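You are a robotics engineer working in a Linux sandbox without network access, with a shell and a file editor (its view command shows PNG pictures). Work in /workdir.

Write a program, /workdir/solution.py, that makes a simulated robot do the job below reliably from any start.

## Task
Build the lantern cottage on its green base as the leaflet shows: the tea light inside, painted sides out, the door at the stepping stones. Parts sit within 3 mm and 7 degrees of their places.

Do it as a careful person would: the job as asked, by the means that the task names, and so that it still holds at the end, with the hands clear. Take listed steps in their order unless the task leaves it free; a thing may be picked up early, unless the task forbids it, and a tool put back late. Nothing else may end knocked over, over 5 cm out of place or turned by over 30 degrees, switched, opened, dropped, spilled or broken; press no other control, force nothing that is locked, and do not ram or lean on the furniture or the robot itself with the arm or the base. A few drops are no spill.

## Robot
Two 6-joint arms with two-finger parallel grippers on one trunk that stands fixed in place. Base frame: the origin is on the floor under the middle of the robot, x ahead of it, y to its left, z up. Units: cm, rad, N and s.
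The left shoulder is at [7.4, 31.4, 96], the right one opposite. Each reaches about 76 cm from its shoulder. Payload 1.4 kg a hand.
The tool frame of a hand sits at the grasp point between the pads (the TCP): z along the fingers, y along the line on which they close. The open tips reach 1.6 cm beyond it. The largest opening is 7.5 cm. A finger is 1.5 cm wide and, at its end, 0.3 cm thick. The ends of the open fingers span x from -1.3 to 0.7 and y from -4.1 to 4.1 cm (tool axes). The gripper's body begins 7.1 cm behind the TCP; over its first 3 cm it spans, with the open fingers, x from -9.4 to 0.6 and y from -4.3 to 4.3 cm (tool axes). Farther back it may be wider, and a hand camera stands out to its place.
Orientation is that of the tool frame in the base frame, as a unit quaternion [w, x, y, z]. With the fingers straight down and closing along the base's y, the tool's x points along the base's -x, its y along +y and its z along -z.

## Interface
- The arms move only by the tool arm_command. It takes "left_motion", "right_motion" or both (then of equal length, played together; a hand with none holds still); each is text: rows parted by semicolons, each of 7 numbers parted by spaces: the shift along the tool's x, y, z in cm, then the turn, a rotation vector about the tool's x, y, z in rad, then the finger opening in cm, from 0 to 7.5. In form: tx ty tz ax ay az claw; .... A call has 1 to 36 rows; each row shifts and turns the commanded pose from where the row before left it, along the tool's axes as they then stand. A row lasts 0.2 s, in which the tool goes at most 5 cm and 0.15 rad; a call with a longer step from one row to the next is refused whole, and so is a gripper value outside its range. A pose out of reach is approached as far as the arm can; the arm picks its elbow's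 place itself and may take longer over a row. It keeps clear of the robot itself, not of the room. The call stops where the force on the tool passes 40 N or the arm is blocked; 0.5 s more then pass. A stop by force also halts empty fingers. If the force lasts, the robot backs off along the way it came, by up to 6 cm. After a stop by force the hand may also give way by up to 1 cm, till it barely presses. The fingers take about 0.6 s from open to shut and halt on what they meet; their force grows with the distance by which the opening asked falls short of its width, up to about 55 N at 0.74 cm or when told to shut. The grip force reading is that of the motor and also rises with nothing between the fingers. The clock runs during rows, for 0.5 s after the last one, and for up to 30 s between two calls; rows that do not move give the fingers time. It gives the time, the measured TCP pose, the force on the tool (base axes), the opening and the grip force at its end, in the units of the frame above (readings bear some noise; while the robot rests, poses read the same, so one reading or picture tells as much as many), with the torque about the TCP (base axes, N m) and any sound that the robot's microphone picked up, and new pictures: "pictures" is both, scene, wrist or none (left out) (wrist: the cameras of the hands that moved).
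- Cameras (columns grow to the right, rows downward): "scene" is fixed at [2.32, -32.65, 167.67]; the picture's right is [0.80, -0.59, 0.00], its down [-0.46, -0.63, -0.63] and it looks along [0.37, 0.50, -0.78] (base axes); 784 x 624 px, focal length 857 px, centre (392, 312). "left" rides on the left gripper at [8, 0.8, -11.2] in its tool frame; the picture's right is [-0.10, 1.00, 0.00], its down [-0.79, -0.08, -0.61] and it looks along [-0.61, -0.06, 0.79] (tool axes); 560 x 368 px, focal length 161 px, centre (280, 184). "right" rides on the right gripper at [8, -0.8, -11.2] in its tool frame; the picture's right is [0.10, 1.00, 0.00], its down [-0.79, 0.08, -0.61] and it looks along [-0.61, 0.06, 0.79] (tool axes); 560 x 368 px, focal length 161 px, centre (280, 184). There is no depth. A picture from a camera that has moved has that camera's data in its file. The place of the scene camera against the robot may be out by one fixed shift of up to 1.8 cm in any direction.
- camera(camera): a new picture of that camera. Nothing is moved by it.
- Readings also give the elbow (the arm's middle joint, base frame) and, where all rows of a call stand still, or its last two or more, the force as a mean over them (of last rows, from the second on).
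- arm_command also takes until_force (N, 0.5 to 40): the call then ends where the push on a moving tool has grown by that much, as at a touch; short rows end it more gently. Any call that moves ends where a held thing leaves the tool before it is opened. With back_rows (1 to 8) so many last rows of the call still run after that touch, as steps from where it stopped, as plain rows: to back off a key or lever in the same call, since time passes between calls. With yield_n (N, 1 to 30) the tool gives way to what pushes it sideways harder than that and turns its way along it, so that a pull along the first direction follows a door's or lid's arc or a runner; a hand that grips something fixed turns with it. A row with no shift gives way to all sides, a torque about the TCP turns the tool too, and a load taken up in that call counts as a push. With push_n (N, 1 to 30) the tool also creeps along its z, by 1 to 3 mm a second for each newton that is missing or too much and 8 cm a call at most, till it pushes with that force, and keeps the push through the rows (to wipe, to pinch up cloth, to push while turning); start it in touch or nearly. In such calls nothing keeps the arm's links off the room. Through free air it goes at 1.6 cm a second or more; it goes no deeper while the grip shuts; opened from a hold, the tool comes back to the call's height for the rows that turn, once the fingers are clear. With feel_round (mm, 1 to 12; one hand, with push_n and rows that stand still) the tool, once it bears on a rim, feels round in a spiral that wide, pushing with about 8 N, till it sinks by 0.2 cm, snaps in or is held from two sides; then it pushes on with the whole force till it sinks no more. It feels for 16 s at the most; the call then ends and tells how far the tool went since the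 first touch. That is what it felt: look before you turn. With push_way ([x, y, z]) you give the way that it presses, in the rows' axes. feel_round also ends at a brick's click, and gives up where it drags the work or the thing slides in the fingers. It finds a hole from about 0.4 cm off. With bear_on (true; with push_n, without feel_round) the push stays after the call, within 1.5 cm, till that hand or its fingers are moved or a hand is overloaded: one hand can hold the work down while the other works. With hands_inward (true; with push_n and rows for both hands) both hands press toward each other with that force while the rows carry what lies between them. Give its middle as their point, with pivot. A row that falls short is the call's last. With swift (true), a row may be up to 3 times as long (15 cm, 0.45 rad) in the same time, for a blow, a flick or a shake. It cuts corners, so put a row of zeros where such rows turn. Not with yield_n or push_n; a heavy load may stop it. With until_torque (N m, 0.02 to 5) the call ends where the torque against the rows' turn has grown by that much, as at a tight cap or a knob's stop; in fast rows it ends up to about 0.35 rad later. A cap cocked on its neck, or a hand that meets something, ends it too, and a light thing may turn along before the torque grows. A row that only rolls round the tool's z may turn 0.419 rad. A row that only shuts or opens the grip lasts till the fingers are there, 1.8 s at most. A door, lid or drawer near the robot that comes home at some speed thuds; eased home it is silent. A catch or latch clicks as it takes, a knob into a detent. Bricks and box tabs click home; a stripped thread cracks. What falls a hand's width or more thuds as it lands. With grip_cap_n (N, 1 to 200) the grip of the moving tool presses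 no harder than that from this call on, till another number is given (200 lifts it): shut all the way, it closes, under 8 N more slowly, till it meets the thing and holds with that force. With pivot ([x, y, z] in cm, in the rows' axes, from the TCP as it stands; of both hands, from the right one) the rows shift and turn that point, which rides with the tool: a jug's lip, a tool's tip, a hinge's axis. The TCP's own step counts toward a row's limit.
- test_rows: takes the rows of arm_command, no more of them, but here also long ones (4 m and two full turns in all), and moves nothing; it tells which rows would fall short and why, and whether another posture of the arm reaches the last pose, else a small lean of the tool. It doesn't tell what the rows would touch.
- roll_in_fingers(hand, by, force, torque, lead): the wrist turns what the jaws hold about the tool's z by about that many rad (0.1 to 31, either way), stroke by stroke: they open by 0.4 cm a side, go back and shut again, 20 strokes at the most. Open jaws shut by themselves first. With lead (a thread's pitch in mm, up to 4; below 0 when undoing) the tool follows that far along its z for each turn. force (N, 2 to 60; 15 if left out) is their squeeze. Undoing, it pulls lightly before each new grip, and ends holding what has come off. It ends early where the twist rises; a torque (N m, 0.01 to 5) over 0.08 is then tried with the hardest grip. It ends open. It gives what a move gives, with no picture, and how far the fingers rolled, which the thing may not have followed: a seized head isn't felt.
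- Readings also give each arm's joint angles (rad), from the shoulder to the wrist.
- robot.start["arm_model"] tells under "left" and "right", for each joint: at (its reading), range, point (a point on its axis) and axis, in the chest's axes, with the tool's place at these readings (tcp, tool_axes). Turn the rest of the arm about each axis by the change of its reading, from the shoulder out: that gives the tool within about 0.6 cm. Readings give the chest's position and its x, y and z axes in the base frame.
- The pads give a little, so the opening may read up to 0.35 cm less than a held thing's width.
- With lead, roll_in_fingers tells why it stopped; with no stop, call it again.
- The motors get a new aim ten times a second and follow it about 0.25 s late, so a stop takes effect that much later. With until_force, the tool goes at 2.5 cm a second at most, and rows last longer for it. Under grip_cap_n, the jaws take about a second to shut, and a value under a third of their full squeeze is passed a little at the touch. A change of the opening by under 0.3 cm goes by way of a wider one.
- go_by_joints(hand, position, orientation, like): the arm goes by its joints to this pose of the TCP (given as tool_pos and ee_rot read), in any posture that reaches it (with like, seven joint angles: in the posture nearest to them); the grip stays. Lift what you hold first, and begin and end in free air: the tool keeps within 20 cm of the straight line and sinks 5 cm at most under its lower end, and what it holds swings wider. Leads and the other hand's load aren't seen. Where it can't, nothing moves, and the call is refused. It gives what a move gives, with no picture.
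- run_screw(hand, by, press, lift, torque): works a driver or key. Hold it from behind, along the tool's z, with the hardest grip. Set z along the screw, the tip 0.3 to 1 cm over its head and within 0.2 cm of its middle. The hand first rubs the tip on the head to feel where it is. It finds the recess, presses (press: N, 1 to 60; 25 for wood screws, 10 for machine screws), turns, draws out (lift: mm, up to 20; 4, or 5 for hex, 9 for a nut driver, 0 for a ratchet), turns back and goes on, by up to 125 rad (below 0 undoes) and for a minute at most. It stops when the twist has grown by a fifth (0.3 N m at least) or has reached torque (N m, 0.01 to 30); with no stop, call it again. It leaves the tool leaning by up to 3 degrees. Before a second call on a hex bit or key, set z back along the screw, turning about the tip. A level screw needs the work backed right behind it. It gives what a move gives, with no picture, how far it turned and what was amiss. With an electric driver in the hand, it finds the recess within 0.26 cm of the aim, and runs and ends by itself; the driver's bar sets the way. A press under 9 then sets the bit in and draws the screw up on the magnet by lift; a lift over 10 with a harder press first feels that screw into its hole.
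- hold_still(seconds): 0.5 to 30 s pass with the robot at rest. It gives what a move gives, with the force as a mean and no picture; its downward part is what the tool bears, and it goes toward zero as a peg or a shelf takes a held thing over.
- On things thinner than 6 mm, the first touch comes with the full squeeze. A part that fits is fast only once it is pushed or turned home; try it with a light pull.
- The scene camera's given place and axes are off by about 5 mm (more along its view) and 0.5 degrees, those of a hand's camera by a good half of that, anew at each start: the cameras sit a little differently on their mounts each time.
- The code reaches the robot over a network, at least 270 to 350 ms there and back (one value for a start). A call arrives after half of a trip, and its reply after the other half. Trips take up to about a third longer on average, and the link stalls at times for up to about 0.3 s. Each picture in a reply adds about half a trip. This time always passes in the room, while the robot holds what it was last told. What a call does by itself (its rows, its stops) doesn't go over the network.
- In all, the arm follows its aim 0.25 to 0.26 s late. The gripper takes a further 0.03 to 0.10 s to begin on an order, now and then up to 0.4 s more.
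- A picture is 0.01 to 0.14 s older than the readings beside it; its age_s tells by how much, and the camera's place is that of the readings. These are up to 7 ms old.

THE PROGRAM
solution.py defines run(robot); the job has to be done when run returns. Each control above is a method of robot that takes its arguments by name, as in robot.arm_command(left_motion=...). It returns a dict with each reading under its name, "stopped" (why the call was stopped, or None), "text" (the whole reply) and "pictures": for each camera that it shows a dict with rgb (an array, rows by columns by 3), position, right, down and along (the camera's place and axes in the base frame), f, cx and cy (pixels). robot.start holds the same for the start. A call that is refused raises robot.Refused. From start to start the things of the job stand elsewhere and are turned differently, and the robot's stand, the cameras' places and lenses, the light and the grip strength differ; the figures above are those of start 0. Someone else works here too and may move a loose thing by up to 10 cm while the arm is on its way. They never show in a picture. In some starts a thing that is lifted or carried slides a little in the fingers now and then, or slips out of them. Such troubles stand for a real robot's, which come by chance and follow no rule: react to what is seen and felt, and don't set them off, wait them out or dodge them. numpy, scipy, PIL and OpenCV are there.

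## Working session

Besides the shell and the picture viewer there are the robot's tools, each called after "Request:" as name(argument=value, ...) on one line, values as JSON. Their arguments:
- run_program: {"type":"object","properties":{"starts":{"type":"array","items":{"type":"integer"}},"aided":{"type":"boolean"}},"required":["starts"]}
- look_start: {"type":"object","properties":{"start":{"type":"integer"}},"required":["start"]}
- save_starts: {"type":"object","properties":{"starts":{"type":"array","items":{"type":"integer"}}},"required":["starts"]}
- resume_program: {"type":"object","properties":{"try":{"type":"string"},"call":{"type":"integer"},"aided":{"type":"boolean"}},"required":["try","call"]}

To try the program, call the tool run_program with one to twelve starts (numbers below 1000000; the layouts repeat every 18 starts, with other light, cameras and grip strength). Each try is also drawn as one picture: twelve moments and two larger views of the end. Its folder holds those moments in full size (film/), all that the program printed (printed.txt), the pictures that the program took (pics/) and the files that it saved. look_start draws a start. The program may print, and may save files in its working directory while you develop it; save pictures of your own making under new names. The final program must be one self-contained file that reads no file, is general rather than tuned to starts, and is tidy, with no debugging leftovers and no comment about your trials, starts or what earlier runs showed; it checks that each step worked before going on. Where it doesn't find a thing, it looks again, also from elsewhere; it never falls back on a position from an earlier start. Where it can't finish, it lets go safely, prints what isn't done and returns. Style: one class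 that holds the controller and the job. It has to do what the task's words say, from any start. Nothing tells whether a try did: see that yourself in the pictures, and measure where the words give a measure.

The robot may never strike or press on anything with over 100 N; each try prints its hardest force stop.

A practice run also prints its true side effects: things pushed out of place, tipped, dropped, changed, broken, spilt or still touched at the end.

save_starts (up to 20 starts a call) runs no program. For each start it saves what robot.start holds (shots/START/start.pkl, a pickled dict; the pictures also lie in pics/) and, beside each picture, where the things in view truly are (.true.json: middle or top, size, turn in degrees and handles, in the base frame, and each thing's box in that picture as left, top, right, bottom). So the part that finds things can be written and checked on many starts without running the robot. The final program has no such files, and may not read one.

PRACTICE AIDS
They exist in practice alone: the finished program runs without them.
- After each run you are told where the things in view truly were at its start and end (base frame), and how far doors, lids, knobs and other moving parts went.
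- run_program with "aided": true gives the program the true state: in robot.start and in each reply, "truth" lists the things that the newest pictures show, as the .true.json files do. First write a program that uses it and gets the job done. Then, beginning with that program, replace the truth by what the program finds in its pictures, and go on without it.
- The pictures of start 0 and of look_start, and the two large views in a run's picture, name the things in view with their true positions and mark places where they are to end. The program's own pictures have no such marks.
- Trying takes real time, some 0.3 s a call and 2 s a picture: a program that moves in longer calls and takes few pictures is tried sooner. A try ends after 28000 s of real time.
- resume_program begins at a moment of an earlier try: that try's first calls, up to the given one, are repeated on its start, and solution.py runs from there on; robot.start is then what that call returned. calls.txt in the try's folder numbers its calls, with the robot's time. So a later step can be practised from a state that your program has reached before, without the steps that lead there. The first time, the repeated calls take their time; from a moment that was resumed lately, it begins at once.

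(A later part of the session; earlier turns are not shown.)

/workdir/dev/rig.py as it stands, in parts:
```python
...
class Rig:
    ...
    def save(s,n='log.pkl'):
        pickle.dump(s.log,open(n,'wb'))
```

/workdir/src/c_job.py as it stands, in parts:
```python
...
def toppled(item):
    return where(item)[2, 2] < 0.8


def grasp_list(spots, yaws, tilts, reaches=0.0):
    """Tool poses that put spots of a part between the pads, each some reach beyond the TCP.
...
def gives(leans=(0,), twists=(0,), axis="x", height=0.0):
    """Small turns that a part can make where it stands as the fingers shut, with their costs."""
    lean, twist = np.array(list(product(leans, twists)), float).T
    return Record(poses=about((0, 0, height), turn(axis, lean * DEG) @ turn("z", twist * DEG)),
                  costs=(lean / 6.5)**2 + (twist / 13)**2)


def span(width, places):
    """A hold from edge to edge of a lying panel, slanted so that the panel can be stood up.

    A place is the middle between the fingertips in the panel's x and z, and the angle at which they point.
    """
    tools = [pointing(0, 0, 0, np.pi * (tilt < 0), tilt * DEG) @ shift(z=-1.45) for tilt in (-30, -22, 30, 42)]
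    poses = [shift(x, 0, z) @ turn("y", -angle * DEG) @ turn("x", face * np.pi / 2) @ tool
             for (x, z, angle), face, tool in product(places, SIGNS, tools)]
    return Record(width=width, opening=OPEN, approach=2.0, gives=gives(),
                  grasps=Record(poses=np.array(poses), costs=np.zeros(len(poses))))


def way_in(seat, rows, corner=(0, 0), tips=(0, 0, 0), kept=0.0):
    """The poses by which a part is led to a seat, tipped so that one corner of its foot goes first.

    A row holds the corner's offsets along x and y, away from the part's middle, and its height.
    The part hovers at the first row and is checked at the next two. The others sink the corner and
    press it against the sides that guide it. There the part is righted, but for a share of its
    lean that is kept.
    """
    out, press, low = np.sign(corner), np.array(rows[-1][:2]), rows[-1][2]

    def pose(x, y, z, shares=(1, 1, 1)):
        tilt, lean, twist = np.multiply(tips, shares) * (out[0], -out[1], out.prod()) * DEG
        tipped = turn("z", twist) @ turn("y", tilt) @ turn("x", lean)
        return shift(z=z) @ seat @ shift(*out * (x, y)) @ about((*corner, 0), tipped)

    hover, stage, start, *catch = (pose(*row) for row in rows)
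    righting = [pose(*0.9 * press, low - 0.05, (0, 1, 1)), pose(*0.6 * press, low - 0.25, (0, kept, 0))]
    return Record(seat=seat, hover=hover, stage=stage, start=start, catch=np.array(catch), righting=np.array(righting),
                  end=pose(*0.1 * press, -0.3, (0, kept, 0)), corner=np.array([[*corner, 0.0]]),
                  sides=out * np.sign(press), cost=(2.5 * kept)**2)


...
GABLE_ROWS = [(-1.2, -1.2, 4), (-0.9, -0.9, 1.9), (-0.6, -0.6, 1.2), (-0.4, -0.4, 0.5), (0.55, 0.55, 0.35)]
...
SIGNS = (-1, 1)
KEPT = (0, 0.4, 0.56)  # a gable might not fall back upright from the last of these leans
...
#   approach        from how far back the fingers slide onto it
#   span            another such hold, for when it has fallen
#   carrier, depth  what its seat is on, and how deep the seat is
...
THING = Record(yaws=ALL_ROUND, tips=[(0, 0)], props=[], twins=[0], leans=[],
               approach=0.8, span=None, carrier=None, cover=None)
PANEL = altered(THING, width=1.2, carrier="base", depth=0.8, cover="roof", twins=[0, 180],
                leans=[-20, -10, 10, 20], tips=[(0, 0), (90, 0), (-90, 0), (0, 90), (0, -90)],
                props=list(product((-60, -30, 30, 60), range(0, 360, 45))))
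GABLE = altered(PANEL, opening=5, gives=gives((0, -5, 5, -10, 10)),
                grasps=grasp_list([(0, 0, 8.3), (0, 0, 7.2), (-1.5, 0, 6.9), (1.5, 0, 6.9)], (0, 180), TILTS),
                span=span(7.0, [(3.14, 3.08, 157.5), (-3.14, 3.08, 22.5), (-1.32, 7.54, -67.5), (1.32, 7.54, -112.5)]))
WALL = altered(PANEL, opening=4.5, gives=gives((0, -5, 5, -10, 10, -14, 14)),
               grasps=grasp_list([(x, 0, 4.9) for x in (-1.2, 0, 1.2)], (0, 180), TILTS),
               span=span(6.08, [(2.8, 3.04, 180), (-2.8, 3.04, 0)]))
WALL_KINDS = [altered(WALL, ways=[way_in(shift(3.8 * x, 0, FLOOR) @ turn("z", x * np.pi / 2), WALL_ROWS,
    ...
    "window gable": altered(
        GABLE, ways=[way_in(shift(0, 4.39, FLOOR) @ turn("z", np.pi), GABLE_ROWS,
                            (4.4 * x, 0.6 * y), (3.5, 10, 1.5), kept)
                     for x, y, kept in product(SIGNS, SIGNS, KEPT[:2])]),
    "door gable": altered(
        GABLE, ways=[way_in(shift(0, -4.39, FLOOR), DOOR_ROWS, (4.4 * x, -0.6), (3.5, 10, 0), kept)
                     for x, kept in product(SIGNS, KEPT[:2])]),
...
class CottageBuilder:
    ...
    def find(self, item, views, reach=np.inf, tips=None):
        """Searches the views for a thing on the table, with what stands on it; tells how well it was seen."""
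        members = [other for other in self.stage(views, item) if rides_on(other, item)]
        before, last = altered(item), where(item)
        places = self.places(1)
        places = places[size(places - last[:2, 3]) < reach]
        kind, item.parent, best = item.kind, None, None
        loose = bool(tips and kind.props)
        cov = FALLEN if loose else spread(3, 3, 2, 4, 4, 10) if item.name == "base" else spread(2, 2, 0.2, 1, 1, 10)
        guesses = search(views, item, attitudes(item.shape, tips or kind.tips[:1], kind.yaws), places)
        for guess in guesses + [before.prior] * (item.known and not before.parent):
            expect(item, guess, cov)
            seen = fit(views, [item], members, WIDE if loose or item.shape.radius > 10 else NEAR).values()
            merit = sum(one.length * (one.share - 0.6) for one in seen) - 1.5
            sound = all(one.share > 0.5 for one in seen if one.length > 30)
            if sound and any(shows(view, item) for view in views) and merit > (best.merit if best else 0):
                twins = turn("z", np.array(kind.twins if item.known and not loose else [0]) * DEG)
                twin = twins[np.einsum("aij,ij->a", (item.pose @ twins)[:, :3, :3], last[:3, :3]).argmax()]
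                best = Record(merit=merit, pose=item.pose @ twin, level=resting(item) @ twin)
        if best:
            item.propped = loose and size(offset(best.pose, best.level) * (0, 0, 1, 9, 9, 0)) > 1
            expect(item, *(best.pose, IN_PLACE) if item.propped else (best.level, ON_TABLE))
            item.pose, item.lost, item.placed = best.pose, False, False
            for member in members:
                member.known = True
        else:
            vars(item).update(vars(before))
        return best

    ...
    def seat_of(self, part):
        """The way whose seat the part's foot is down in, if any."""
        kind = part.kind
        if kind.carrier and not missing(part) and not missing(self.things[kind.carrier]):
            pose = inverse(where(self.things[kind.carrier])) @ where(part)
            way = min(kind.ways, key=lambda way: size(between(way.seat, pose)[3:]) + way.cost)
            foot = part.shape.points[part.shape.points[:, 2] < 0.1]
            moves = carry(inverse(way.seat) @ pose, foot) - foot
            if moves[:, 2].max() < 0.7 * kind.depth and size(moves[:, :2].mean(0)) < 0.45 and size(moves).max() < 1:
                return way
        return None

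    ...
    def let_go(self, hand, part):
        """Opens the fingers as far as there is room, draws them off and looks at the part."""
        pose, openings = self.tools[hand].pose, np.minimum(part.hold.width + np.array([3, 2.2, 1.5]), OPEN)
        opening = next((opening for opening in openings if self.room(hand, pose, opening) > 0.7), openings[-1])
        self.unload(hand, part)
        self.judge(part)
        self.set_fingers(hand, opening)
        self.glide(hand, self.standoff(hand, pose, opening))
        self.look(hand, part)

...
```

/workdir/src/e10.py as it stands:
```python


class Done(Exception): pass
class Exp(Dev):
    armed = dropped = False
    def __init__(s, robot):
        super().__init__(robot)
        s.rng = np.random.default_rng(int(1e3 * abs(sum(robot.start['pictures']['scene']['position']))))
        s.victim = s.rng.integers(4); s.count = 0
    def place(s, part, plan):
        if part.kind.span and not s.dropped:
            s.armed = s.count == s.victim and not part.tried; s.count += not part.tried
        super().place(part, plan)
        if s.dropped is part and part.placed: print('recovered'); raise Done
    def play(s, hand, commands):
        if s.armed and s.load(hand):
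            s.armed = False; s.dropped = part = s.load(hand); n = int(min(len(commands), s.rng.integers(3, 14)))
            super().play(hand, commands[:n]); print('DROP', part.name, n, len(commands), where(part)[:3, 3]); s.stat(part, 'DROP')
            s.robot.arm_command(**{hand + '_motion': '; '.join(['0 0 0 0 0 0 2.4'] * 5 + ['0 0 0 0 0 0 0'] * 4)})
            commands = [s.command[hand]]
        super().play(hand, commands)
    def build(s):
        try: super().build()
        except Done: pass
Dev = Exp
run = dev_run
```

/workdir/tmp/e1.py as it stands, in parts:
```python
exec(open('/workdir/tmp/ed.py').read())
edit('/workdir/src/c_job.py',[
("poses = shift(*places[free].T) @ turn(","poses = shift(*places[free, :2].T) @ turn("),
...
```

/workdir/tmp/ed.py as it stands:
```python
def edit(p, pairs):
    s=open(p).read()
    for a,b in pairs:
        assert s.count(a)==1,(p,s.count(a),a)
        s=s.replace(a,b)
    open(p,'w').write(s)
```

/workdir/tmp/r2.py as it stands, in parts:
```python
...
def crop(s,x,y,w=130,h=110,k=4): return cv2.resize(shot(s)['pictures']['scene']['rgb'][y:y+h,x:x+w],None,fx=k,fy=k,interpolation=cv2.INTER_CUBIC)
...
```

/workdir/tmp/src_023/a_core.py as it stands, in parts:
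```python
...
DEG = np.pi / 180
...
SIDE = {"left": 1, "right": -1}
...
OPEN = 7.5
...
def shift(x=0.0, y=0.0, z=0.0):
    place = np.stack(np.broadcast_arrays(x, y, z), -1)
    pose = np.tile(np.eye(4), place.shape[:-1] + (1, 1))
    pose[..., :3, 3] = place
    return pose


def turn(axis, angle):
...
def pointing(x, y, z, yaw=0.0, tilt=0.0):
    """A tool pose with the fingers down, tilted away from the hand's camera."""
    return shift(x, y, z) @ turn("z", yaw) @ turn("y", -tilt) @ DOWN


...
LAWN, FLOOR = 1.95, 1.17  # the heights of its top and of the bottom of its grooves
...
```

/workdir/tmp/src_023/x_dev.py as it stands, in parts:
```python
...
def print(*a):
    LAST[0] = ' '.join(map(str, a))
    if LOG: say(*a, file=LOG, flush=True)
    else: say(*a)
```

View /workdir/runs/024_start123/film.png

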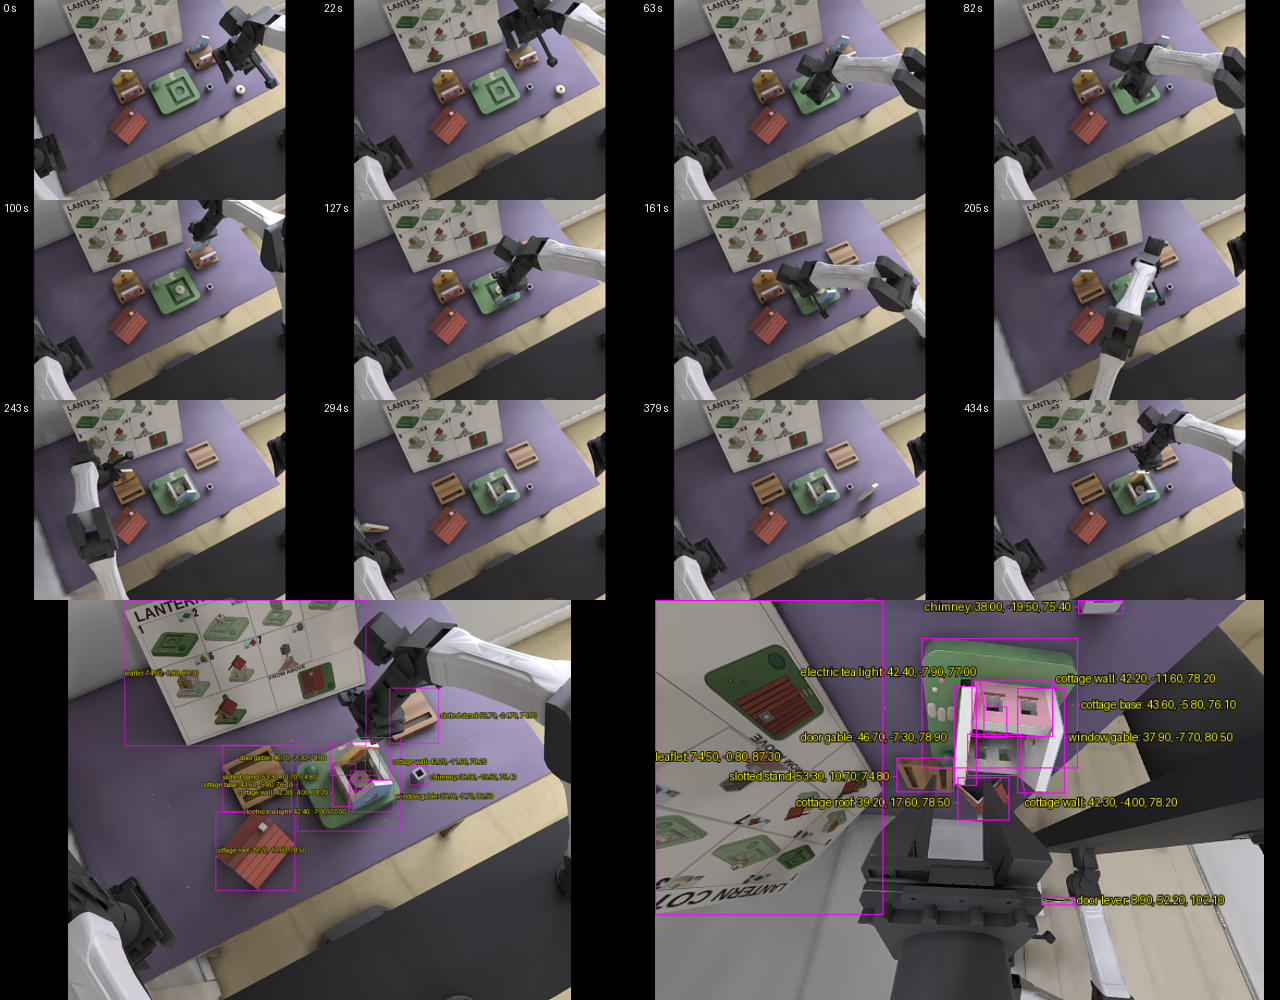

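```bash
cd /workdir && cp tmp/solution_023.py solution.py; sed -n '/^DROP/,$p' runs/024_start123/dev.txt | cut -c1-210 | head -70
```

```text
DROP door gable 13 17 [44.15 32.09 82.35]
Setback: the door gable slipped out of the fingers.
   find door gable () {'tips': [(0, 0), (90, 0), (-90, 0), (0, 90), (0, -90)]} none
   find door gable () {'tips': [(-60, 0), (-60, 45), (-60, 90), (-60, 135), (-60, 180), (-60, 225), (-60, 270), (-60, 315), (-30, 0), (-30, 45), (-30, 90), (-30, 135), (-30, 180), (-30, 225), (-30, 270), (-30, 
  look 49 c120 t259 surp [-0.06 -0.00 -0.05 0.09 -0.05 0.14] lag [-0.17 -0.01 -0.26 -0.13 0.24 -0.02] leaflet 110 0.58 LOST door gable 13.6s
   find door gable () {'tips': [(0, 0), (90, 0), (-90, 0), (0, 90), (0, -90)]} none
   find door gable () {'tips': [(-60, 0), (-60, 45), (-60, 90), (-60, 135), (-60, 180), (-60, 225), (-60, 270), (-60, 315), (-30, 0), (-30, 45), (-30, 90), (-30, 135), (-30, 180), (-30, 225), (-30, 270), (-30, 
  look 50 c122 t276 surp [0.11 -0.03 0.06 0.28 -0.18 0.42] lag [0.19 -0.19 0.18 -0.20 -0.37 -0.23]  LOST door gable 12.7s
   find door gable () {'tips': [(0, 0), (90, 0), (-90, 0), (0, 90), (0, -90)]} merit 0 at [51.97 49.12 77.21] moved [-4.78 38.08 2.32 -20.84 -110.08 114.55]
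  look 51 c125 t298 surp [-0.06 0.08 -0.03 -0.04 -0.09 0.37] lag [-0.23 0.01 -0.08 -0.27 0.14 0.59]   4.3s
 plan door gable left 4.1 way 2 give [5. 0. 0.] grasp [0.  0.  8.3] [-0.77  0.   -0.64] 0.2s
PICK door gable left c125
   find door gable (13,) {} merit 3 at [50.05 44.01 74.06] moved [-1.92 -5.09 -3.15 -79.52 37.66 0.39]
  look 52 c128 t314 surp [-0.24 0.02 0.19 -0.73 -0.07 -0.11] lag [0.07 -0.16 0.05 0.14 -0.08 0.17] door gable 69 0.47  1.4s
Setback: the door gable is not where it was.
 plan door gable left 11.2 way None give [5. 0. 0.] grasp [0.  0.  7.2] [ 0.77  0.   -0.64] 1.2s
PICK door gable left c128
   find door gable (13,) {} none
  look 53 c131 t327 surp [-0.04 0.19 0.07 0.27 -0.28 0.18] lag [-0.33 -0.00 -0.23 -0.21 0.40 0.12] door gable 72 0.43  0.9s
   find door gable (13,) {} none
  look 54 c133 t334 surp [0.00 0.00 0.00 0.00 -0.00 0.00] lag [-0.05 0.01 0.05 -0.30 0.08 -0.18]  LOST door gable 1.2s
  look 55 c135 t337 surp [0.00 0.00 0.00 0.00 0.00 0.00] lag [-0.07 -0.02 0.09 0.04 -0.15 0.22]  LOST door gable 0.1s
   fresh [0.08 0.00 0.06 0.00 -0.03 0.00]
  look 56 c138 t340 surp [0.00 0.00 0.00 0.00 0.00 0.00] grip [0.17 -0.01 0.08 -0.05 -0.02 -0.06] err [-0.35 0.39 -1.66 -3.11] lag [0.31 0.20 0.53 0.33 -1.16 0.00] door gable 64 0.10  0.6s
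   width 1.16
 plan door gable left 7.9 way None give [0. 0. 0.] grasp [0.05 0.01 7.38] [ 0.77 -0.   -0.64] 0.5s
PLACE door gable left way None c138
  look 57 c141 t355 surp [0.43 0.07 -0.40 1.36 -0.11 0.18] grip [0.17 -0.02 0.08 -0.06 0.00 -0.14] err [-0.39 -0.03 -1.73 -2.93] rel [-0.73 0.71 3.18 0.59 2.52 0.23] lag [-0.11 -0.46 0.42 -1.20 0.00 0.01] door 
  look 58 c143 t357 surp [0.02 0.04 -0.04 -0.43 -0.03 0.09] grip [0.16 -0.02 0.08 -0.04 0.07 -0.16] err [-0.49 -0.05 -1.71 -3.07] rel [-0.45 -0.08 1.12 -0.21 0.72 0.17] lag [0.14 -0.30 0.34 -1.04 -0.34 -0.07] d
  look 59 c145 t359 surp [0.00 0.02 0.02 -0.06 0.08 0.05] grip [0.16 -0.02 0.08 -0.08 0.08 -0.12] err [-0.46 0.02 -1.71 -3.12] rel [-0.04 0.03 1.57 0.19 0.14 -0.15] lag [0.01 -0.00 -0.04 -0.20 0.20 0.19] door g
  look 60 c147 t362 surp [-0.02 -0.02 -0.00 -0.02 0.01 -0.09] grip [0.16 -0.01 0.08 -0.03 0.02 -0.11] err [-0.49 0.07 -1.68 -3.18] rel [-0.23 0.02 0.30 -0.06 0.58 -0.18] lag [-0.01 -0.17 0.29 -0.64 -0.16 0.04] 
  look 61 c149 t364 surp [0.02 0.01 0.00 -0.01 0.00 0.05] grip [0.17 -0.01 0.08 -0.00 0.00 -0.16] err [-0.52 -0.05 -1.64 -3.20] rel [0.11 0.15 -0.02 0.29 -0.30 0.21] lag [-0.10 0.06 -0.28 0.21 0.39 -0.15] door 
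   find door gable (13,) {} none
  look 62 c152 t369 surp [-0.17 -0.06 -0.05 -0.02 -0.15 -0.15] lag [-0.03 -0.02 0.29 -0.15 -0.32 0.07] door gable 87 0.45  1.3s
RESULT door gable table
   TRUTH ([32.2, -25.1, 77.7], -78.0, 135, [70.9, 84.6])
 plan door gable right 2.2 way 0 give [0. 0. 0.] grasp [0.  0.  7.2] [ 0.5   0.   -0.87] 0.1s
PICK door gable right c152
  look 63 c155 t384 surp [0.02 0.25 -0.28 0.14 -0.27 0.25] lag [0.08 0.09 0.18 0.19 -0.24 0.16]   0.5s
   find door gable (13,) {} none
  look 64 c157 t390 surp [0.02 0.06 0.08 0.01 0.16 0.30] lag [0.12 -0.01 0.02 -0.13 -0.14 0.14]  LOST door gable 1.0s
  look 65 c159 t393 surp [0.01 0.01 0.01 -0.00 0.08 0.02] lag [0.09 -0.08 0.02 -0.21 -0.36 -0.20]  LOST door gable 0.2s
   fresh [0.01 0.00 -0.07 0.00 0.01 0.00]
  look 66 c162 t397 surp [0.02 -0.01 -0.00 -0.05 0.04 -0.04] grip [-0.05 0.01 -0.17 -0.05 -0.15 0.09] err [-0.19 0.31 -1.69 -3.21] lag [-0.01 -0.06 0.07 -0.25 0.13 -0.35] door gable 73 0.25  0.6s
   width 1.16
 plan door gable right 1.1 way 0 give [0. 0. 0.] grasp [ 0.04 -0.01  7.02] [ 0.5  -0.   -0.87] 0.0s
PLACE door gable right way 0 c162
  look 67 c165 t411 surp [0.05 -0.05 0.13 -0.24 -0.12 -0.37] grip [-0.06 -0.00 -0.18 -0.08 -0.17 0.06] err [-0.09 -0.08 -1.63 -2.78] rel [-0.52 -2.10 3.90 9.54 -2.76 0.58] lag [-0.27 0.07 0.27 0.48 0.35 -0.04] 
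  look 68 c167 t414 surp [-0.02 -0.03 -0.01 -0.08 -0.06 -0.16] grip [-0.06 -0.00 -0.18 -0.07 -0.14 0.02] err [-0.08 -0.06 -1.60 -2.76] rel [-0.52 -1.00 1.86 10.05 -3.24 -0.00] lag [0.10 0.11 0.16 0.18 -0.14 0.0
  look 69 c169 t417 surp [-0.03 -0.01 0.00 -0.07 -0.12 -0.07] grip [-0.06 -0.00 -0.18 -0.11 -0.12 0.04] err [-0.12 -0.03 -1.63 -2.77] rel [-0.43 -0.48 1.22 10.21 -3.10 0.28] lag [0.03 0.10 0.21 0.29 -0.29 -0.12
  look 70 c171 t422 surp [-0.05 0.05 0.03 0.23 -0.02 0.12] grip [-0.07 -0.01 -0.18 -0.17 -0.05 0.05] err [-0.08 -0.07 -1.58 -2.72] rel [0.25 0.09 0.51 9.36 -3.64 0.89] lag [-0.31 -0.08 -0.20 -0.05 0.70 -0.22] d
   caught True looks 1
  look 71 c174 t428 surp [0.02 -0.06 0.09 -0.03 0.12 -0.14] grip [-0.06 -0.01 -0.18 -0.08 -0.11 -0.01] err [-0.07 -0.09 -1.72 -3.12] rel [0.38 0.05 0.07 -0.03 -0.11 -0.59] lag [-0.04 0.13 -0.29 -0.08 0.05 0.33]
   sunk True
   TRUTH ([46.7, -7.4, 79.0], 88.0, 135, [72.1, 85.8])
  look 72 c177 t433 surp [0.04 0.06 0.06 0.09 0.12 0.21] lag [-0.14 0.12 -0.07 -0.00 0.41 -0.21]   0.8s
RESULT door gable seated
   TRUTH ([46.7, -7.3, 78.9], 89.0, 135, [72.1, 85.8])
recovered
```

```bash
cd /workdir && for s in 113 115 119 121 122 120 116; do echo "== $s"; sed -n '/^DROP/,$p' runs/024_start$s/dev.txt | sed "s/{'tips': \[(0, 0).*\]}/TIPS/; s/{'tips': \[(-60.*\]}/PROPS/" | grep -v '^  look' | cut -c1-150 | awk '!s[substr($0,1,22)]++ || /find|PICK/' | head -14; done
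```

```text
== 113
DROP second wall 8 22 [44.89 29.64 85.56]
   TEXT heard: thud
Setback: the second wall slipped out of the fingers.
   find second wall () TIPS none
   find second wall () PROPS merit 0 at [72.71  0.6  77.52] moved [27.39 -32.99 2.90 -9.65 -122.06 -123.64]
 plan first wall left 6.6 way 0 give [14.  0.  0.] grasp [0.  0.  4.9] [ 0.34  0.   -0.94] 0.1s
 plan second wall left 200.6 way 3 give [0. 0. 0.] grasp [0.  0.  4.9] [-0.17  0.   -0.98] 2.9s
PICK first wall left c76
   fresh [0.06 0.00 -0.08 0.00 0.08 0.00]
   width 1.13
PLACE first wall left way 0 c85
   find second wall (13,) {} merit 2 at [74.02  7.25 74.  ] moved [1.29 6.53 -3.52 82.03 43.38 43.69]
   caught False looks 1
RESULT first wall held
== 115
DROP second wall 7 33 [48.16 16.45 85.29]
Setback: the second wall slipped out of the fingers.
   find second wall () TIPS merit 3 at [45.95 16.19 75.21] moved [1.26 -6.80 0.53 0.91 85.06 24.31]
 plan first wall right 5.5 way None give [0. 0. 0.] grasp [0.  0.  4.9] [-0.17  0.   -0.98] 1.4s
 plan second wall left 128.7 way None give [0. 0. 0.] grasp [-3.52 -1.26  3.04] [ 0.5   0.87 -0.  ] 2.8s
PICK first wall right c76
   fresh [0.37 0.00 2.23 0.00 -7.06 0.00]
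Setback: the first wall slid down as it was lifted.
PICK first wall right c90
   fresh [-0.03 0.00 0.02 0.00 -0.05 0.00]
   width 1.12
PLACE first wall right way None c99
RESULT first wall table
   TRUTH ([38.8, -24.8, 77.1], 99.0, 0, [74.0, 80.1])
== 119
DROP first wall 10 31 [44.28  9.29 83.24]
Setback: the first wall slipped out of the fingers.
   find first wall () TIPS merit 29 at [36.49  8.12 74.39] moved [-9.76 9.42 -0.31 34.06 -54.13 88.78]
 plan first wall right 14.8 way None give [0. 0. 0.] grasp [-1.2  0.   4.9] [ 0.  0. -1.] 3.1s
 plan second wall left 7.0 way 1 give [0. 0. 0.] grasp [-1.2  0.   4.9] [ 0.17  0.   -0.98] 0.2s
 plan first wall left 11.7 way 0 give [-14.   0.   0.] grasp [-1.2  0.   4.9] [ 0.64  0.   -0.77] 3.3s
PICK second wall left c116
   fresh [0.03 0.00 0.02 0.00 -0.11 0.00]
   width 1.15
PLACE second wall left way 0 c126
   SLID [0.24 0.00 0.28 0.00 -3.10 0.00]
   caught True looks 1
   sunk True
   TRUTH ([49.0, 23.7, 78.2], -175.0, 0, [75.2, 81.3])
== 121
DROP door gable 10 18 [48.99 21.22 87.12]
Setback: the door gable slipped out of the fingers.
   find door gable () TIPS merit 30 at [49.49 22.06 75.99] moved [-6.49 -12.31 1.32 -17.50 90.77 4.08]
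 plan door gable left 118.4 way None give [0. 0. 0.] grasp [ 3.81 -1.26  2.8 ] [-0.46  0.87  0.19] 3.4s
Not in place: door gable, roof, chimney.
== 122
DROP door gable 13 18 [51.02 17.33 79.05]
Setback: the door gable slipped out of the fingers.
   find door gable () TIPS none
   find door gable () PROPS merit 1 at [52.18 -3.17 74.54] moved [-1.47 -31.34 -0.24 -51.95 -100.27 133.00]
 plan door gable right 13.2 way None give [0. 0. 0.] grasp [1.5 0.  6.9] [-0.5   0.   -0.87] 2.6s
PICK door gable right c164
   find door gable (13,) {} none
   find door gable () TIPS none
   find door gable () PROPS none
   find door gable (13,) {} none
   find door gable () TIPS merit 6 at [50.31 20.94 76.37] moved [-1.85 24.10 1.83 -17.83 -90.41 30.31]
 plan door gable left 109.9 way 2 give [0. 0. 0.] grasp [ 1.69 -1.08  8.44] [-0.26  0.74 -0.62] 2.6s
Not in place: door gable, roof, chimney.
== 120
DROP door gable 8 29 [53.97 32.48 79.23]
Setback: the door gable slipped out of the fingers.
   find door gable () TIPS merit 30 at [54.19 27.86 75.17] moved [-1.80 -7.58 0.63 16.33 5.70 -2.20]
 plan door gable left 5.4 way 2 give [0. 0. 0.] grasp [0.  0.  7.2] [ 0.17 -0.   -0.98] 0.1s
PICK door gable left c123
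   fresh [0.03 0.00 -0.08 0.00 -0.26 0.00]
   width 1.15
PLACE door gable left way 2 c132
   caught True looks 1
   sunk True
   TRUTH ([45.5, 17.9, 80.6], 178.0, 1, [75.2, 85.9])
RESULT door gable seated
   TRUTH ([45.5, 18.0, 80.5], 178.0, 0, [75.2, 85.8])
recovered
== 116
DROP first wall 13 19 [44.81 10.87 87.43]
   TEXT heard: thud
Setback: the first wall slipped out of the fingers.
   find first wall () TIPS merit 12 at [44.85 11.15 75.73] moved [-0.57 18.55 1.08 0.15 -0.02 20.22]
 plan first wall left 1.4 way 3 give [0. 0. 0.] grasp [0.  0.  4.9] [ 0.77  0.   -0.64] 0.3s
PICK first wall left c121
   fresh [-0.02 0.00 -0.02 0.00 0.02 0.00]
   width 1.13
PLACE first wall left way 3 c133
   caught True looks 1
   sunk True
   TRUTH ([46.1, 8.4, 78.3], -81.0, 1, [75.2, 81.4])
RESULT first wall seated
recovered
```

```bash
cd /workdir && python - <<'EOF'
from PIL import Image
import glob
ims=[]
for s in (112,113,115,119,121,122):
    f=sorted(glob.glob(f'runs/024_start{s}/film/*'))
    im=Image.open(f'runs/024_start{s}/film.png').crop((68,600,572,1000)); ims.append(im)
W=Image.new('RGB',(504*3,800))
for i,im in enumerate(ims): W.paste(im,(504*(i%3),400*(i//3)))
W.save('tmp/drops.png'); print(f[-3:])
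EOF
```

```text
['runs/024_start122/film/09_306s.png', 'runs/024_start122/film/10_388s.png', 'runs/024_start122/film/11_444s.png']
```

View /workdir/tmp/drops.png

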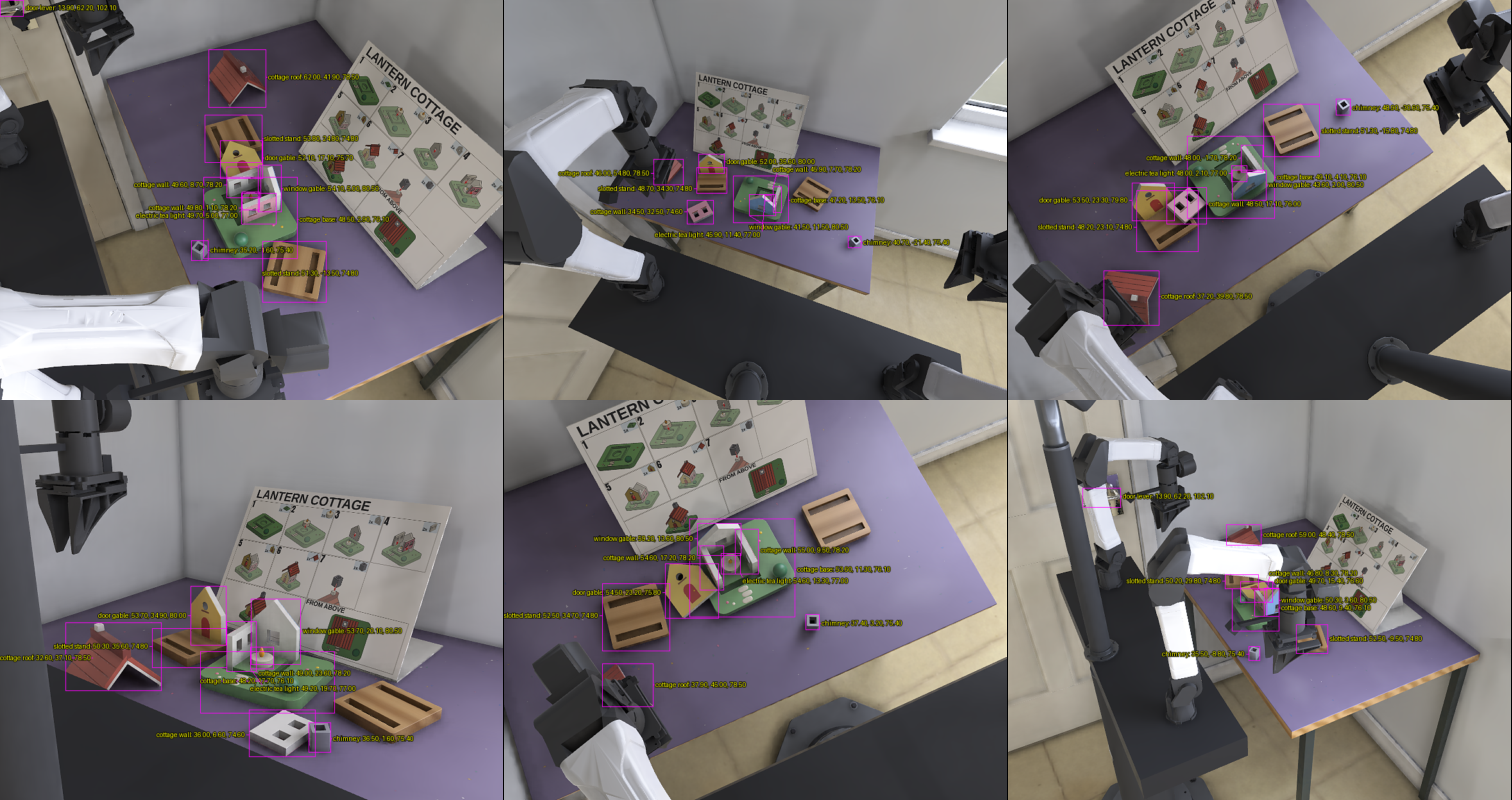

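```bash
cd /workdir && sed -n '/^DROP/,$p' runs/024_start112/dev.txt | sed "s/{'tips': \[(0, 0).*\]}/TIPS/; s/{'tips': \[(-60.*\]}/PROPS/; s/surp \[[^]]*\]//" | cut -c1-170 | head -64
```

```text
DROP door gable 12 20 [46.96 13.72 87.58]
Setback: the door gable slipped out of the fingers.
   find door gable's stand (13,) {} none
   find door gable () TIPS merit 42 at [51.79 23.12 76.45] moved [-4.56 -1.96 1.72 -105.07 39.09 103.40]
  look 95 c226 t486  lag [-0.31 -0.11 -0.46 0.20 0.71 -0.38]   3.7s
 plan door gable left 1.4 way 2 give [0. 0. 0.] grasp [ 1.6  -1.26  8.21] [-0.19  0.87 -0.46] 0.2s
PICK door gable left c226
  look 96 c228 t497  lag [0.11 0.11 0.17 0.02 -0.53 0.16]   0.4s
  look 97 c230 t501  lag [-0.34 -0.15 -0.10 -0.21 0.40 -0.20]   0.3s
  look 98 c232 t505  lag [0.13 0.09 0.07 0.14 -0.25 0.08]   0.2s
Setback: the fingers missed the door gable.
   find door gable (13,) {} none
  look 99 c236 t512  lag [-0.00 -0.03 0.14 -0.06 -0.63 0.20] door gable's stand 237 0.59 LOST door gable 1.2s
   find door gable (13,) {} none
   find door gable () TIPS merit 52 at [53.23 19.43 76.33] moved [1.31 -3.75 0.01 0.63 0.78 -18.88]
  look 100 c238 t521  lag [0.05 0.02 -0.19 0.08 -0.17 -0.14]   3.3s
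 plan door gable left 3.8 way 2 give [0. 0. 0.] grasp [ 1.6  -1.26  8.21] [-0.19  0.87 -0.46] 0.1s
PICK door gable left c238
  look 101 c240 t531  lag [0.04 -0.04 0.09 0.16 -0.38 -0.10] window gable 11 0.38  0.4s
  look 102 c242 t536  lag [-0.09 0.04 0.04 0.03 0.00 0.24] window gable 15 0.42, first wall 12 0.64  0.2s
  look 103 c244 t539  lag [-0.07 0.01 -0.10 -0.08 0.24 -0.09] window gable 13 0.43  0.2s
Setback: the fingers missed the door gable.
   find door gable (13,) {} none
  look 104 c248 t547  lag [-0.01 -0.08 -0.04 0.20 -0.29 0.15] base 214 0.64, window gable 26 0.51, door gable's stand 235 0.65 LOST door gable 1.2s
   find door gable (13,) {} none
   find door gable () TIPS merit 48 at [51.51 15.72 76.28] moved [-1.79 -3.76 -0.05 1.49 0.64 -27.40]
  look 105 c250 t555  lag [-0.38 0.03 -0.14 -0.07 0.56 -0.19]   3.3s
 plan door gable left 7.9 way 2 give [0. 0. 0.] grasp [ 1.6  -1.26  8.21] [-0.19  0.87 -0.46] 2.7s
PICK door gable left c250
  look 106 c252 t567  lag [0.08 -0.06 -0.06 -0.29 0.14 -0.11]   0.6s
  look 107 c254 t571  lag [0.09 0.16 0.02 -0.13 -0.73 0.21] window gable 54 0.58  0.2s
  look 108 c256 t574  lag [-0.07 0.06 0.09 -0.20 -0.01 0.04] window gable 53 0.49  0.2s
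   STOPPED stopped in row 1 (left hand): the held thing left the tool; the commanded pose is now the measured one
Setback: the left arm didn't get through.
  look 109 c260 t580  lag [-0.23 0.12 0.05 -0.01 0.64 0.20] window gable 70 0.62, door gable 165 0.55  0.4s
 plan door gable left 8.8 way None give [0. 0. 0.] grasp [-1.69 -1.08  8.44] [ 0.26  0.74 -0.62] 2.9s
PICK door gable left c260
   find door gable (13,) {} none
   find door gable () TIPS merit 1 at [52.04 14.1  74.29] moved [0.13 -0.75 -1.36 13.95 -3.33 0.10]
  look 110 c262 t591  lag [0.10 0.08 -0.02 0.51 -0.53 -0.14] door gable 80 0.60  3.3s
Setback: the door gable is not where it was.
 plan door gable left 7.2 way None give [0. 0. 0.] grasp [-1.6  -1.26  8.21] [ 0.19  0.87 -0.46] 2.7s
PICK door gable left c262
  look 111 c264 t600  lag [0.25 -0.05 -0.21 0.31 -0.18 -0.02]   0.6s
  look 112 c266 t606  lag [-0.15 -0.04 -0.09 -0.04 0.01 -0.00] leaflet 22 0.63, window gable 21 0.63, door gable 121 0.65  0.2s
  look 113 c268 t609  lag [0.29 -0.11 0.04 -0.08 -0.34 -0.23] base 81 0.64, window gable 14 0.47, door gable 114 0.63  0.2s
   STOPPED stopped in row 4 (left hand): the held thing left the tool; the commanded pose is now the measured one
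Setback: the door gable slipped out of the fingers.
  look 114 c273 t617  lag [-0.01 -0.03 0.24 0.06 -0.20 -0.13]   0.3s
 plan door gable left 5.5 way None give [0. 0. 0.] grasp [-1.6  -1.26  8.21] [ 0.19  0.87 -0.46] 2.7s
PICK door gable left c273
  look 115 c275 t622  lag [0.04 0.05 0.22 -0.04 -0.19 0.17] door gable 135 0.62  0.5s
  look 116 c277 t627  lag [0.19 0.02 -0.04 0.07 -0.20 -0.02] base 85 0.61, window gable 21 0.63, door gable 138 0.58  0.2s
  look 117 c279 t630  lag [-0.04 0.05 -0.06 0.26 0.41 0.08] base 78 0.63, leaflet 15 0.57, window gable 15 0.53, first wall 20 0.65, door gable 125 0.57  0.2s
   STOPPED stopped in row 5 (left hand): the held thing left the tool; the commanded pose is now the measured one
Setback: the door gable slipped out of the fingers.
  look 118 c284 t637  lag [-0.14 -0.07 0.09 -0.09 0.05 -0.23]  LOST door gable 0.3s
  look 119 c286 t642  lag [-0.20 -0.16 0.05 0.15 -0.26 -0.03]   0.7s
 plan door gable left 5.1 way None give [0. 0. 0.] grasp [-1.69 -1.08  8.44] [ 0.26  0.74 -0.62] 2.7s
PICK door gable left c286
   find door gable (13,) {} none
  look 120 c288 t650  lag [0.13 -0.00 0.16 -0.28 0.22 0.08] door gable 118 0.59  1.3s
  look 121 c290 t656  lag [0.21 0.04 0.01 -0.20 -0.12 0.16] base 93 0.64, door gable 117 0.55  0.2s
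  look 122 c292 t659  lag [-0.02 0.10 -0.02 0.07 0.09 0.02] window gable 25 0.61, door gable 121 0.45  0.2s
```

```bash
cd /workdir && for s in 114 117 118; do echo "== $s"; sed -n '/^DROP/,$p' runs/024_start$s/dev.txt | sed "s/{'tips': \[(0, 0).*\]}/TIPS/; s/{'tips': \[(-60.*\]}/PROPS/; s/surp \[[^]]*\]//" | grep -v '^  look' | grep -E 'DROP|find|PICK|PLACE|RESULT|Setback|width|TRUTH' | cut -c1-120 | tr '\n' ';' | cut -c1-1100; echo; done
```

```text
== 114
DROP first wall 5 14 [48.27 -2.23 83.93];Setback: the first wall slipped out of the fingers.;   find first wall () TIPS merit 34 at [46.31 -0.98 74.6 ] moved [-5.78 10.31 -0.07 19.84 -88.26 16.38];PICK second wall left c242;Setback: the second wall slid down as it was lifted.;PICK second wall left c256;   width 1.15;PLACE second wall left way 5 c266;   TRUTH ([57.3, 8.5, 78.3], 82.0, 6, [75.2, 81.4]);RESULT second wall seated;   TRUTH ([57.6, 8.4, 78.2], 82.0, 0, [75.2, 81.3]);PICK first wall right c283;   width 5.99;PLACE first wall right way None c293;RESULT first wall table;   TRUTH ([55.1, -24.8, 77.7], -117.0, 90, [74.0, 81.5]);PICK first wall right c304;   width 1.15;PLACE first wall right way 0 c314;   TRUTH ([50.1, 9.6, 78.4], -99.0, 2, [75.2, 81.5]);RESULT first wall seated;   TRUTH ([50.1, 9.7, 78.2], -99.0, 0, [75.2, 81.3]);

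== 117
DROP second wall 11 24 [47.8  12.37 83.27];Setback: the second wall slipped out of the fingers.;   find second wall () TIPS none;   find second wall () PROPS none;   find second wall () TIPS none;   find second wall () PROPS none;   find second wall () TIPS none;   find second wall () PROPS none;   find second wall () TIPS merit 43 at [44.91 15.22 77.64] moved [-10.84 -8.83 2.96 -73.95 -53.58 25.65];PICK first wall right c185;   width 1.13;PLACE first wall right way 0 c195;   TRUTH ([54.4, 0.1, 78.3], 3.0, 1, [75.2, 81.3]);RESULT first wall seated;   TRUTH ([54.4, 0.2, 78.2], 3.0, 0, [75.2, 81.3]);PICK second wall right c211;   width 6.01;PLACE second wall right way None c220;RESULT second wall table;   TRUTH ([53.4, -31.7, 77.7], 105.0, 90, [74.0, 81.5]);PICK second wall right c231;   width 1.14;PLACE second wall right way 0 c240;   TRUTH ([54.0, 7.9, 78.3], -177.0, 1, [75.2, 81.4]);RESULT second wall seated;   TRUTH ([54.1, 7.8, 78.2], -177.0, 0, [75.2, 81.3]);

== 118
DROP first wall 10 22 [ 50.07 -14.27  80.2 ];Setback: the first wall slipped out of the fingers.;   find first wall () TIPS merit 29 at [ 44.52 -15.41  74.86] moved [-2.15 5.95 0.17 -35.62 -86.35 -44.27];PICK second wall left c87;   width 1.14;PLACE second wall left way 0 c97;   TRUTH ([43.8, 4.0, 78.3], -170.0, 0, [75.2, 81.3]);RESULT second wall seated;   TRUTH ([43.8, 4.0, 78.2], -170.0, 0, [75.2, 81.3]);PICK first wall right c111;   width 5.98;PLACE first wall right way None c121;RESULT first wall table;   TRUTH ([36.3, -28.9, 77.7], -7.0, 90, [74.0, 81.5]);PICK first wall right c133;   width 1.14;PLACE first wall right way None c142;RESULT first wall table;   TRUTH ([33.3, -19.9, 77.1], -86.0, 0, [74.0, 80.1]);PICK first wall right c153;   width 1.12;PLACE first wall right way 0 c163;   TRUTH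 ([45.3, -3.9, 79.1], 10.0, 0, [76.0, 82.1]);RESULT first wall held;   TRUTH ([45.3, -3.9, 82.6], 10.0, 0, [79.5, 85.6]);PLACE first wall right way 1 c177;   TRUTH ([45.2, -3.7, 78.3], 10.0, 5, [75.2, 81.4]);RESULT first wall seated;   TRUTH ([45.2, -3.4, 78.2], 10.0, 0, [75.2, 81.3]);
```

```bash
cd /workdir && cp -r src tmp/src_024 && python - <<'EOF'
exec(open('/workdir/tmp/ed.py').read())
s=open('src/c_job.py').read()
a=s.index('def span(width, places):'); b=s.index('def way_in(')
old=s[a:b]
new='''def spare_hold(width, opening, approach, poses):
    return Record(width=width, opening=opening, approach=approach, gives=gives(),
                  grasps=Record(poses=np.array(poses), costs=np.ones(len(poses))))


def span(width, places, tilts):
    """A hold by the fingertips on two edges of a lying panel; where it is slanted, the panel can be stood up.

    A place is the middle between the fingertips in the panel's x and z, and the angle at which they point.
    """
    tools = [pointing((abs(tilt) - 14) / 60, 0, 0, np.pi * (tilt < 0), tilt * DEG) @ shift(z=-1.45) for tilt in tilts]
    poses = [shift(x, 0, z) @ turn("y", -angle * DEG) @ turn("x", face * np.pi / 2) @ tool
             for (x, z, angle), face, tool in product(places, SIGNS, tools)]
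    return spare_hold(width, min(width + 1.8, OPEN), 2.0, poses)


def pinch(height, reach):
    """A hold on a panel's two faces that points at its middle from any side."""
    return spare_hold(1.2, 4.5, 0.8, grasp_list([(0, 0, height)], (0, 180), range(0, 360, 20), reach).poses)


'''
edit('src/c_job.py',[(old,new),
('#   span            another such hold, for when it has fallen','#   spares          other such holds, for when it has fallen'),
('approach=0.8, span=None, carrier','approach=0.8, spares=[], carrier'),
('''                span=span(7.0, [(3.14, 3.08, 157.5), (-3.14, 3.08, 22.5), (-1.32, 7.54, -67.5), (1.32, 7.54, -112.5)]))''',
 '''                tips=PANEL.tips + [(0, 135), (0, -135)], spares=[pinch(4.4, 2.0)])'''),
('''               span=span(6.08, [(2.8, 3.04, 180), (-2.8, 3.04, 0)]))''',
 '''               tips=PANEL.tips + [(0, 180)],
               spares=[pinch(3.04, 1.0), span(6.08, product((-2.5, 0, 2.5), [3.04], (0, 180)), (-28, 5, 30, 42))])'''),
('''        GABLE, ways=[way_in(shift(0, 4.39, FLOOR) @ turn("z", np.pi), GABLE_ROWS,
                            (4.4 * x, 0.6 * y), (3.5, 10, 1.5), kept)
                     for x, y, kept in product(SIGNS, SIGNS, KEPT[:2])]),''',
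 '''        GABLE, ways=[way_in(shift(0, 4.39, FLOOR) @ turn("z", np.pi), GABLE_ROWS,
                            (4.4 * x, 0.6 * y), (3.5, 10, 1.5), kept)
                     for x, y, kept in product(SIGNS, SIGNS, KEPT[:2])],
        spares=GABLE.spares + [span(3.2, product((-2.8, 2.8), [3.96], (-90, 90)), (10, 30, 42)),
                               span(2.76, product([0], [1.38], (0, 180)), (10, 30, 42))]),'''),
('''        kind = part.kind
        return list(product(SIDE, (kind, kind.span) if kind.span and toppled(part) else (kind,)))''',
 '''        return list(product(SIDE, [part.kind] + (part.kind.spares if toppled(part) else [])))'''),
('''merit = sum(one.length * (one.share - 0.6) for one in seen) - 1.5''','''merit = sum(one.length * (one.share - 0.6) for one in seen) - (7 if loose else 1.5)'''),
('''np.minimum(part.hold.width + np.array([3, 2.2, 1.5]), OPEN)''','''np.minimum(part.hold.width + np.array([3, 2.2, 1.5]), part.hold.opening)'''),
])
EOF
sed -i 's/part.kind.span and/part.kind.spares and/' src/e10.py
grep -n "opening=" src/c_job.py | cut -c1-140; sed -n 1,60p tmp/p3.py
```

```text
80:    return Record(width=width, opening=opening, approach=approach, gives=gives(),
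164:GABLE = altered(PANEL, opening=5, gives=gives((0, -5, 5, -10, 10)),
167:WALL = altered(PANEL, opening=4.5, gives=gives((0, -5, 5, -10, 10, -14, 14)),
180:        THING, width=3.8, opening=7, carrier="base", depth=0.8, cover="window gable", gives=gives(),
196:        THING, width=1.34, opening=4.5, carrier="base", depth=0.62, tips=[(0, 0), (90, 0), (-90, 0)],
201:        THING, width=2.33, opening=5, carrier="roof", depth=1.1, gives=gives(twists=(0, -10, 10, -20, 20, -30, 30)),
435:    def travel(self, hand, goal, opening=None):
# offline: plans and routes for all layouts from truth, with a kinematic fake robot
import sys
for f in ('a_core','b_vision','c_job','x_dev'): exec(compile(open(f'/workdir/src/{f}.py').read(),f'/workdir/src/{f}.py','exec'))
sys.path.insert(0,'/workdir/dev'); import util
TABLES={}
def world(s):
    tr=util.truth(s)+util.truth(s+18)+util.truth(s+36); return {k:v[0] for k,v in true_things([t for t in tr if 'yaw' in t and 'foot_top_z' in t]).items()}
JOINT_FRICTION*=0
class Sim(CottageBuilder):
    rows=0
    def play(s,hand,commands):
        commands=np.array(commands); s.rows+=len(commands)
        sl=solve(hand,commands)[1].min()
        if sl<.3: print('      slack %.1f'%sl,sys._getframe(1).f_code.co_name,sys._getframe(2).f_code.co_name)
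        s.command[hand]=commands[-1]; s.reply=dict(s.reply); w=s.opening[hand]
        s.reply[hand+'_gripper_width']=w if w else s.want
        s.note(hand,commands[-1])
    def look(s,hand,wanted=None,crowded=False): pass
    def standoff(s,hand,pose,opening):
        p=super().standoff(hand,pose,opening); r=s.room(hand,paced([p,pose],.5,.1),opening)
        if r[0]<1.8 or r.min()<.5: print('   SO %.1f %.1f'%(r[0],r.min()))
        return p
    def lead_in(s,hand,part,way):
        s.press(hand,s.tool_poses(part,way,np.r_[way.catch,way.righting])); return True
    def pick(s,part,plan): s.want=plan.hold.width; print('  ',part.name,plan.hand,'%.1f'%plan.cost,'way',plan.way.index); super().pick(part,plan)
    def survey(s):
        W=s.W
        for n,it in s.things.items():
            it.lost=False; it.known=True
            if it.parent: continue
            if 'stand' in n: T=W[n[:-8]]@shift(0,-3.5,-.7)
            else: T=W[n]
            expect(it,T,ON_TABLE)
        s.table=s.tab
        for h in SIDE: s.command[h]=PARK[h]; s.note(h,PARK[h])
TAB={0:(31,-28,92,69),1:(31,-41,90,53),2:(26,-33,86,63),3:(31,-48,91,48),4:(31,-38,90,57),5:(26,-27,86,65),6:(31,-38,91,59),7:(25,-42,82,54),8:(26,-32,86,64),9:(31,-43,92,54),10:(26,-43,86,53),11:(21,-28,80,66),12:(26,-33,86,63),13:(26,-33,86,63),14:(31,-36,92,61),15:(27,-48,85,46),16:(26,-37,87,59),17:(31,-28,92,68)}
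if __name__=='__main__':
  for k in map(int,sys.argv[1:]):
    class R: start=pickle.load(open(f'/workdir/shots/{k}/start.pkl','rb')); Refused=KeyError
    b=Sim(R); b.W=world(k); x0,y0,x1,y1=TAB[k]; b.tab=np.array([(x0,y0),(x1,y0),(x1,y1),(x0,y1)],float)
    if 'leaflet' not in b.W: b.W['leaflet']=shift(76,b.W['base'][1,3],74)@turn('z',-np.pi/2)
    b.__class__=Sim; print('layout',k); t=time.time(); b.build(); print('  left','','rows',b.rows,'%ds'%(time.time()-t))
```

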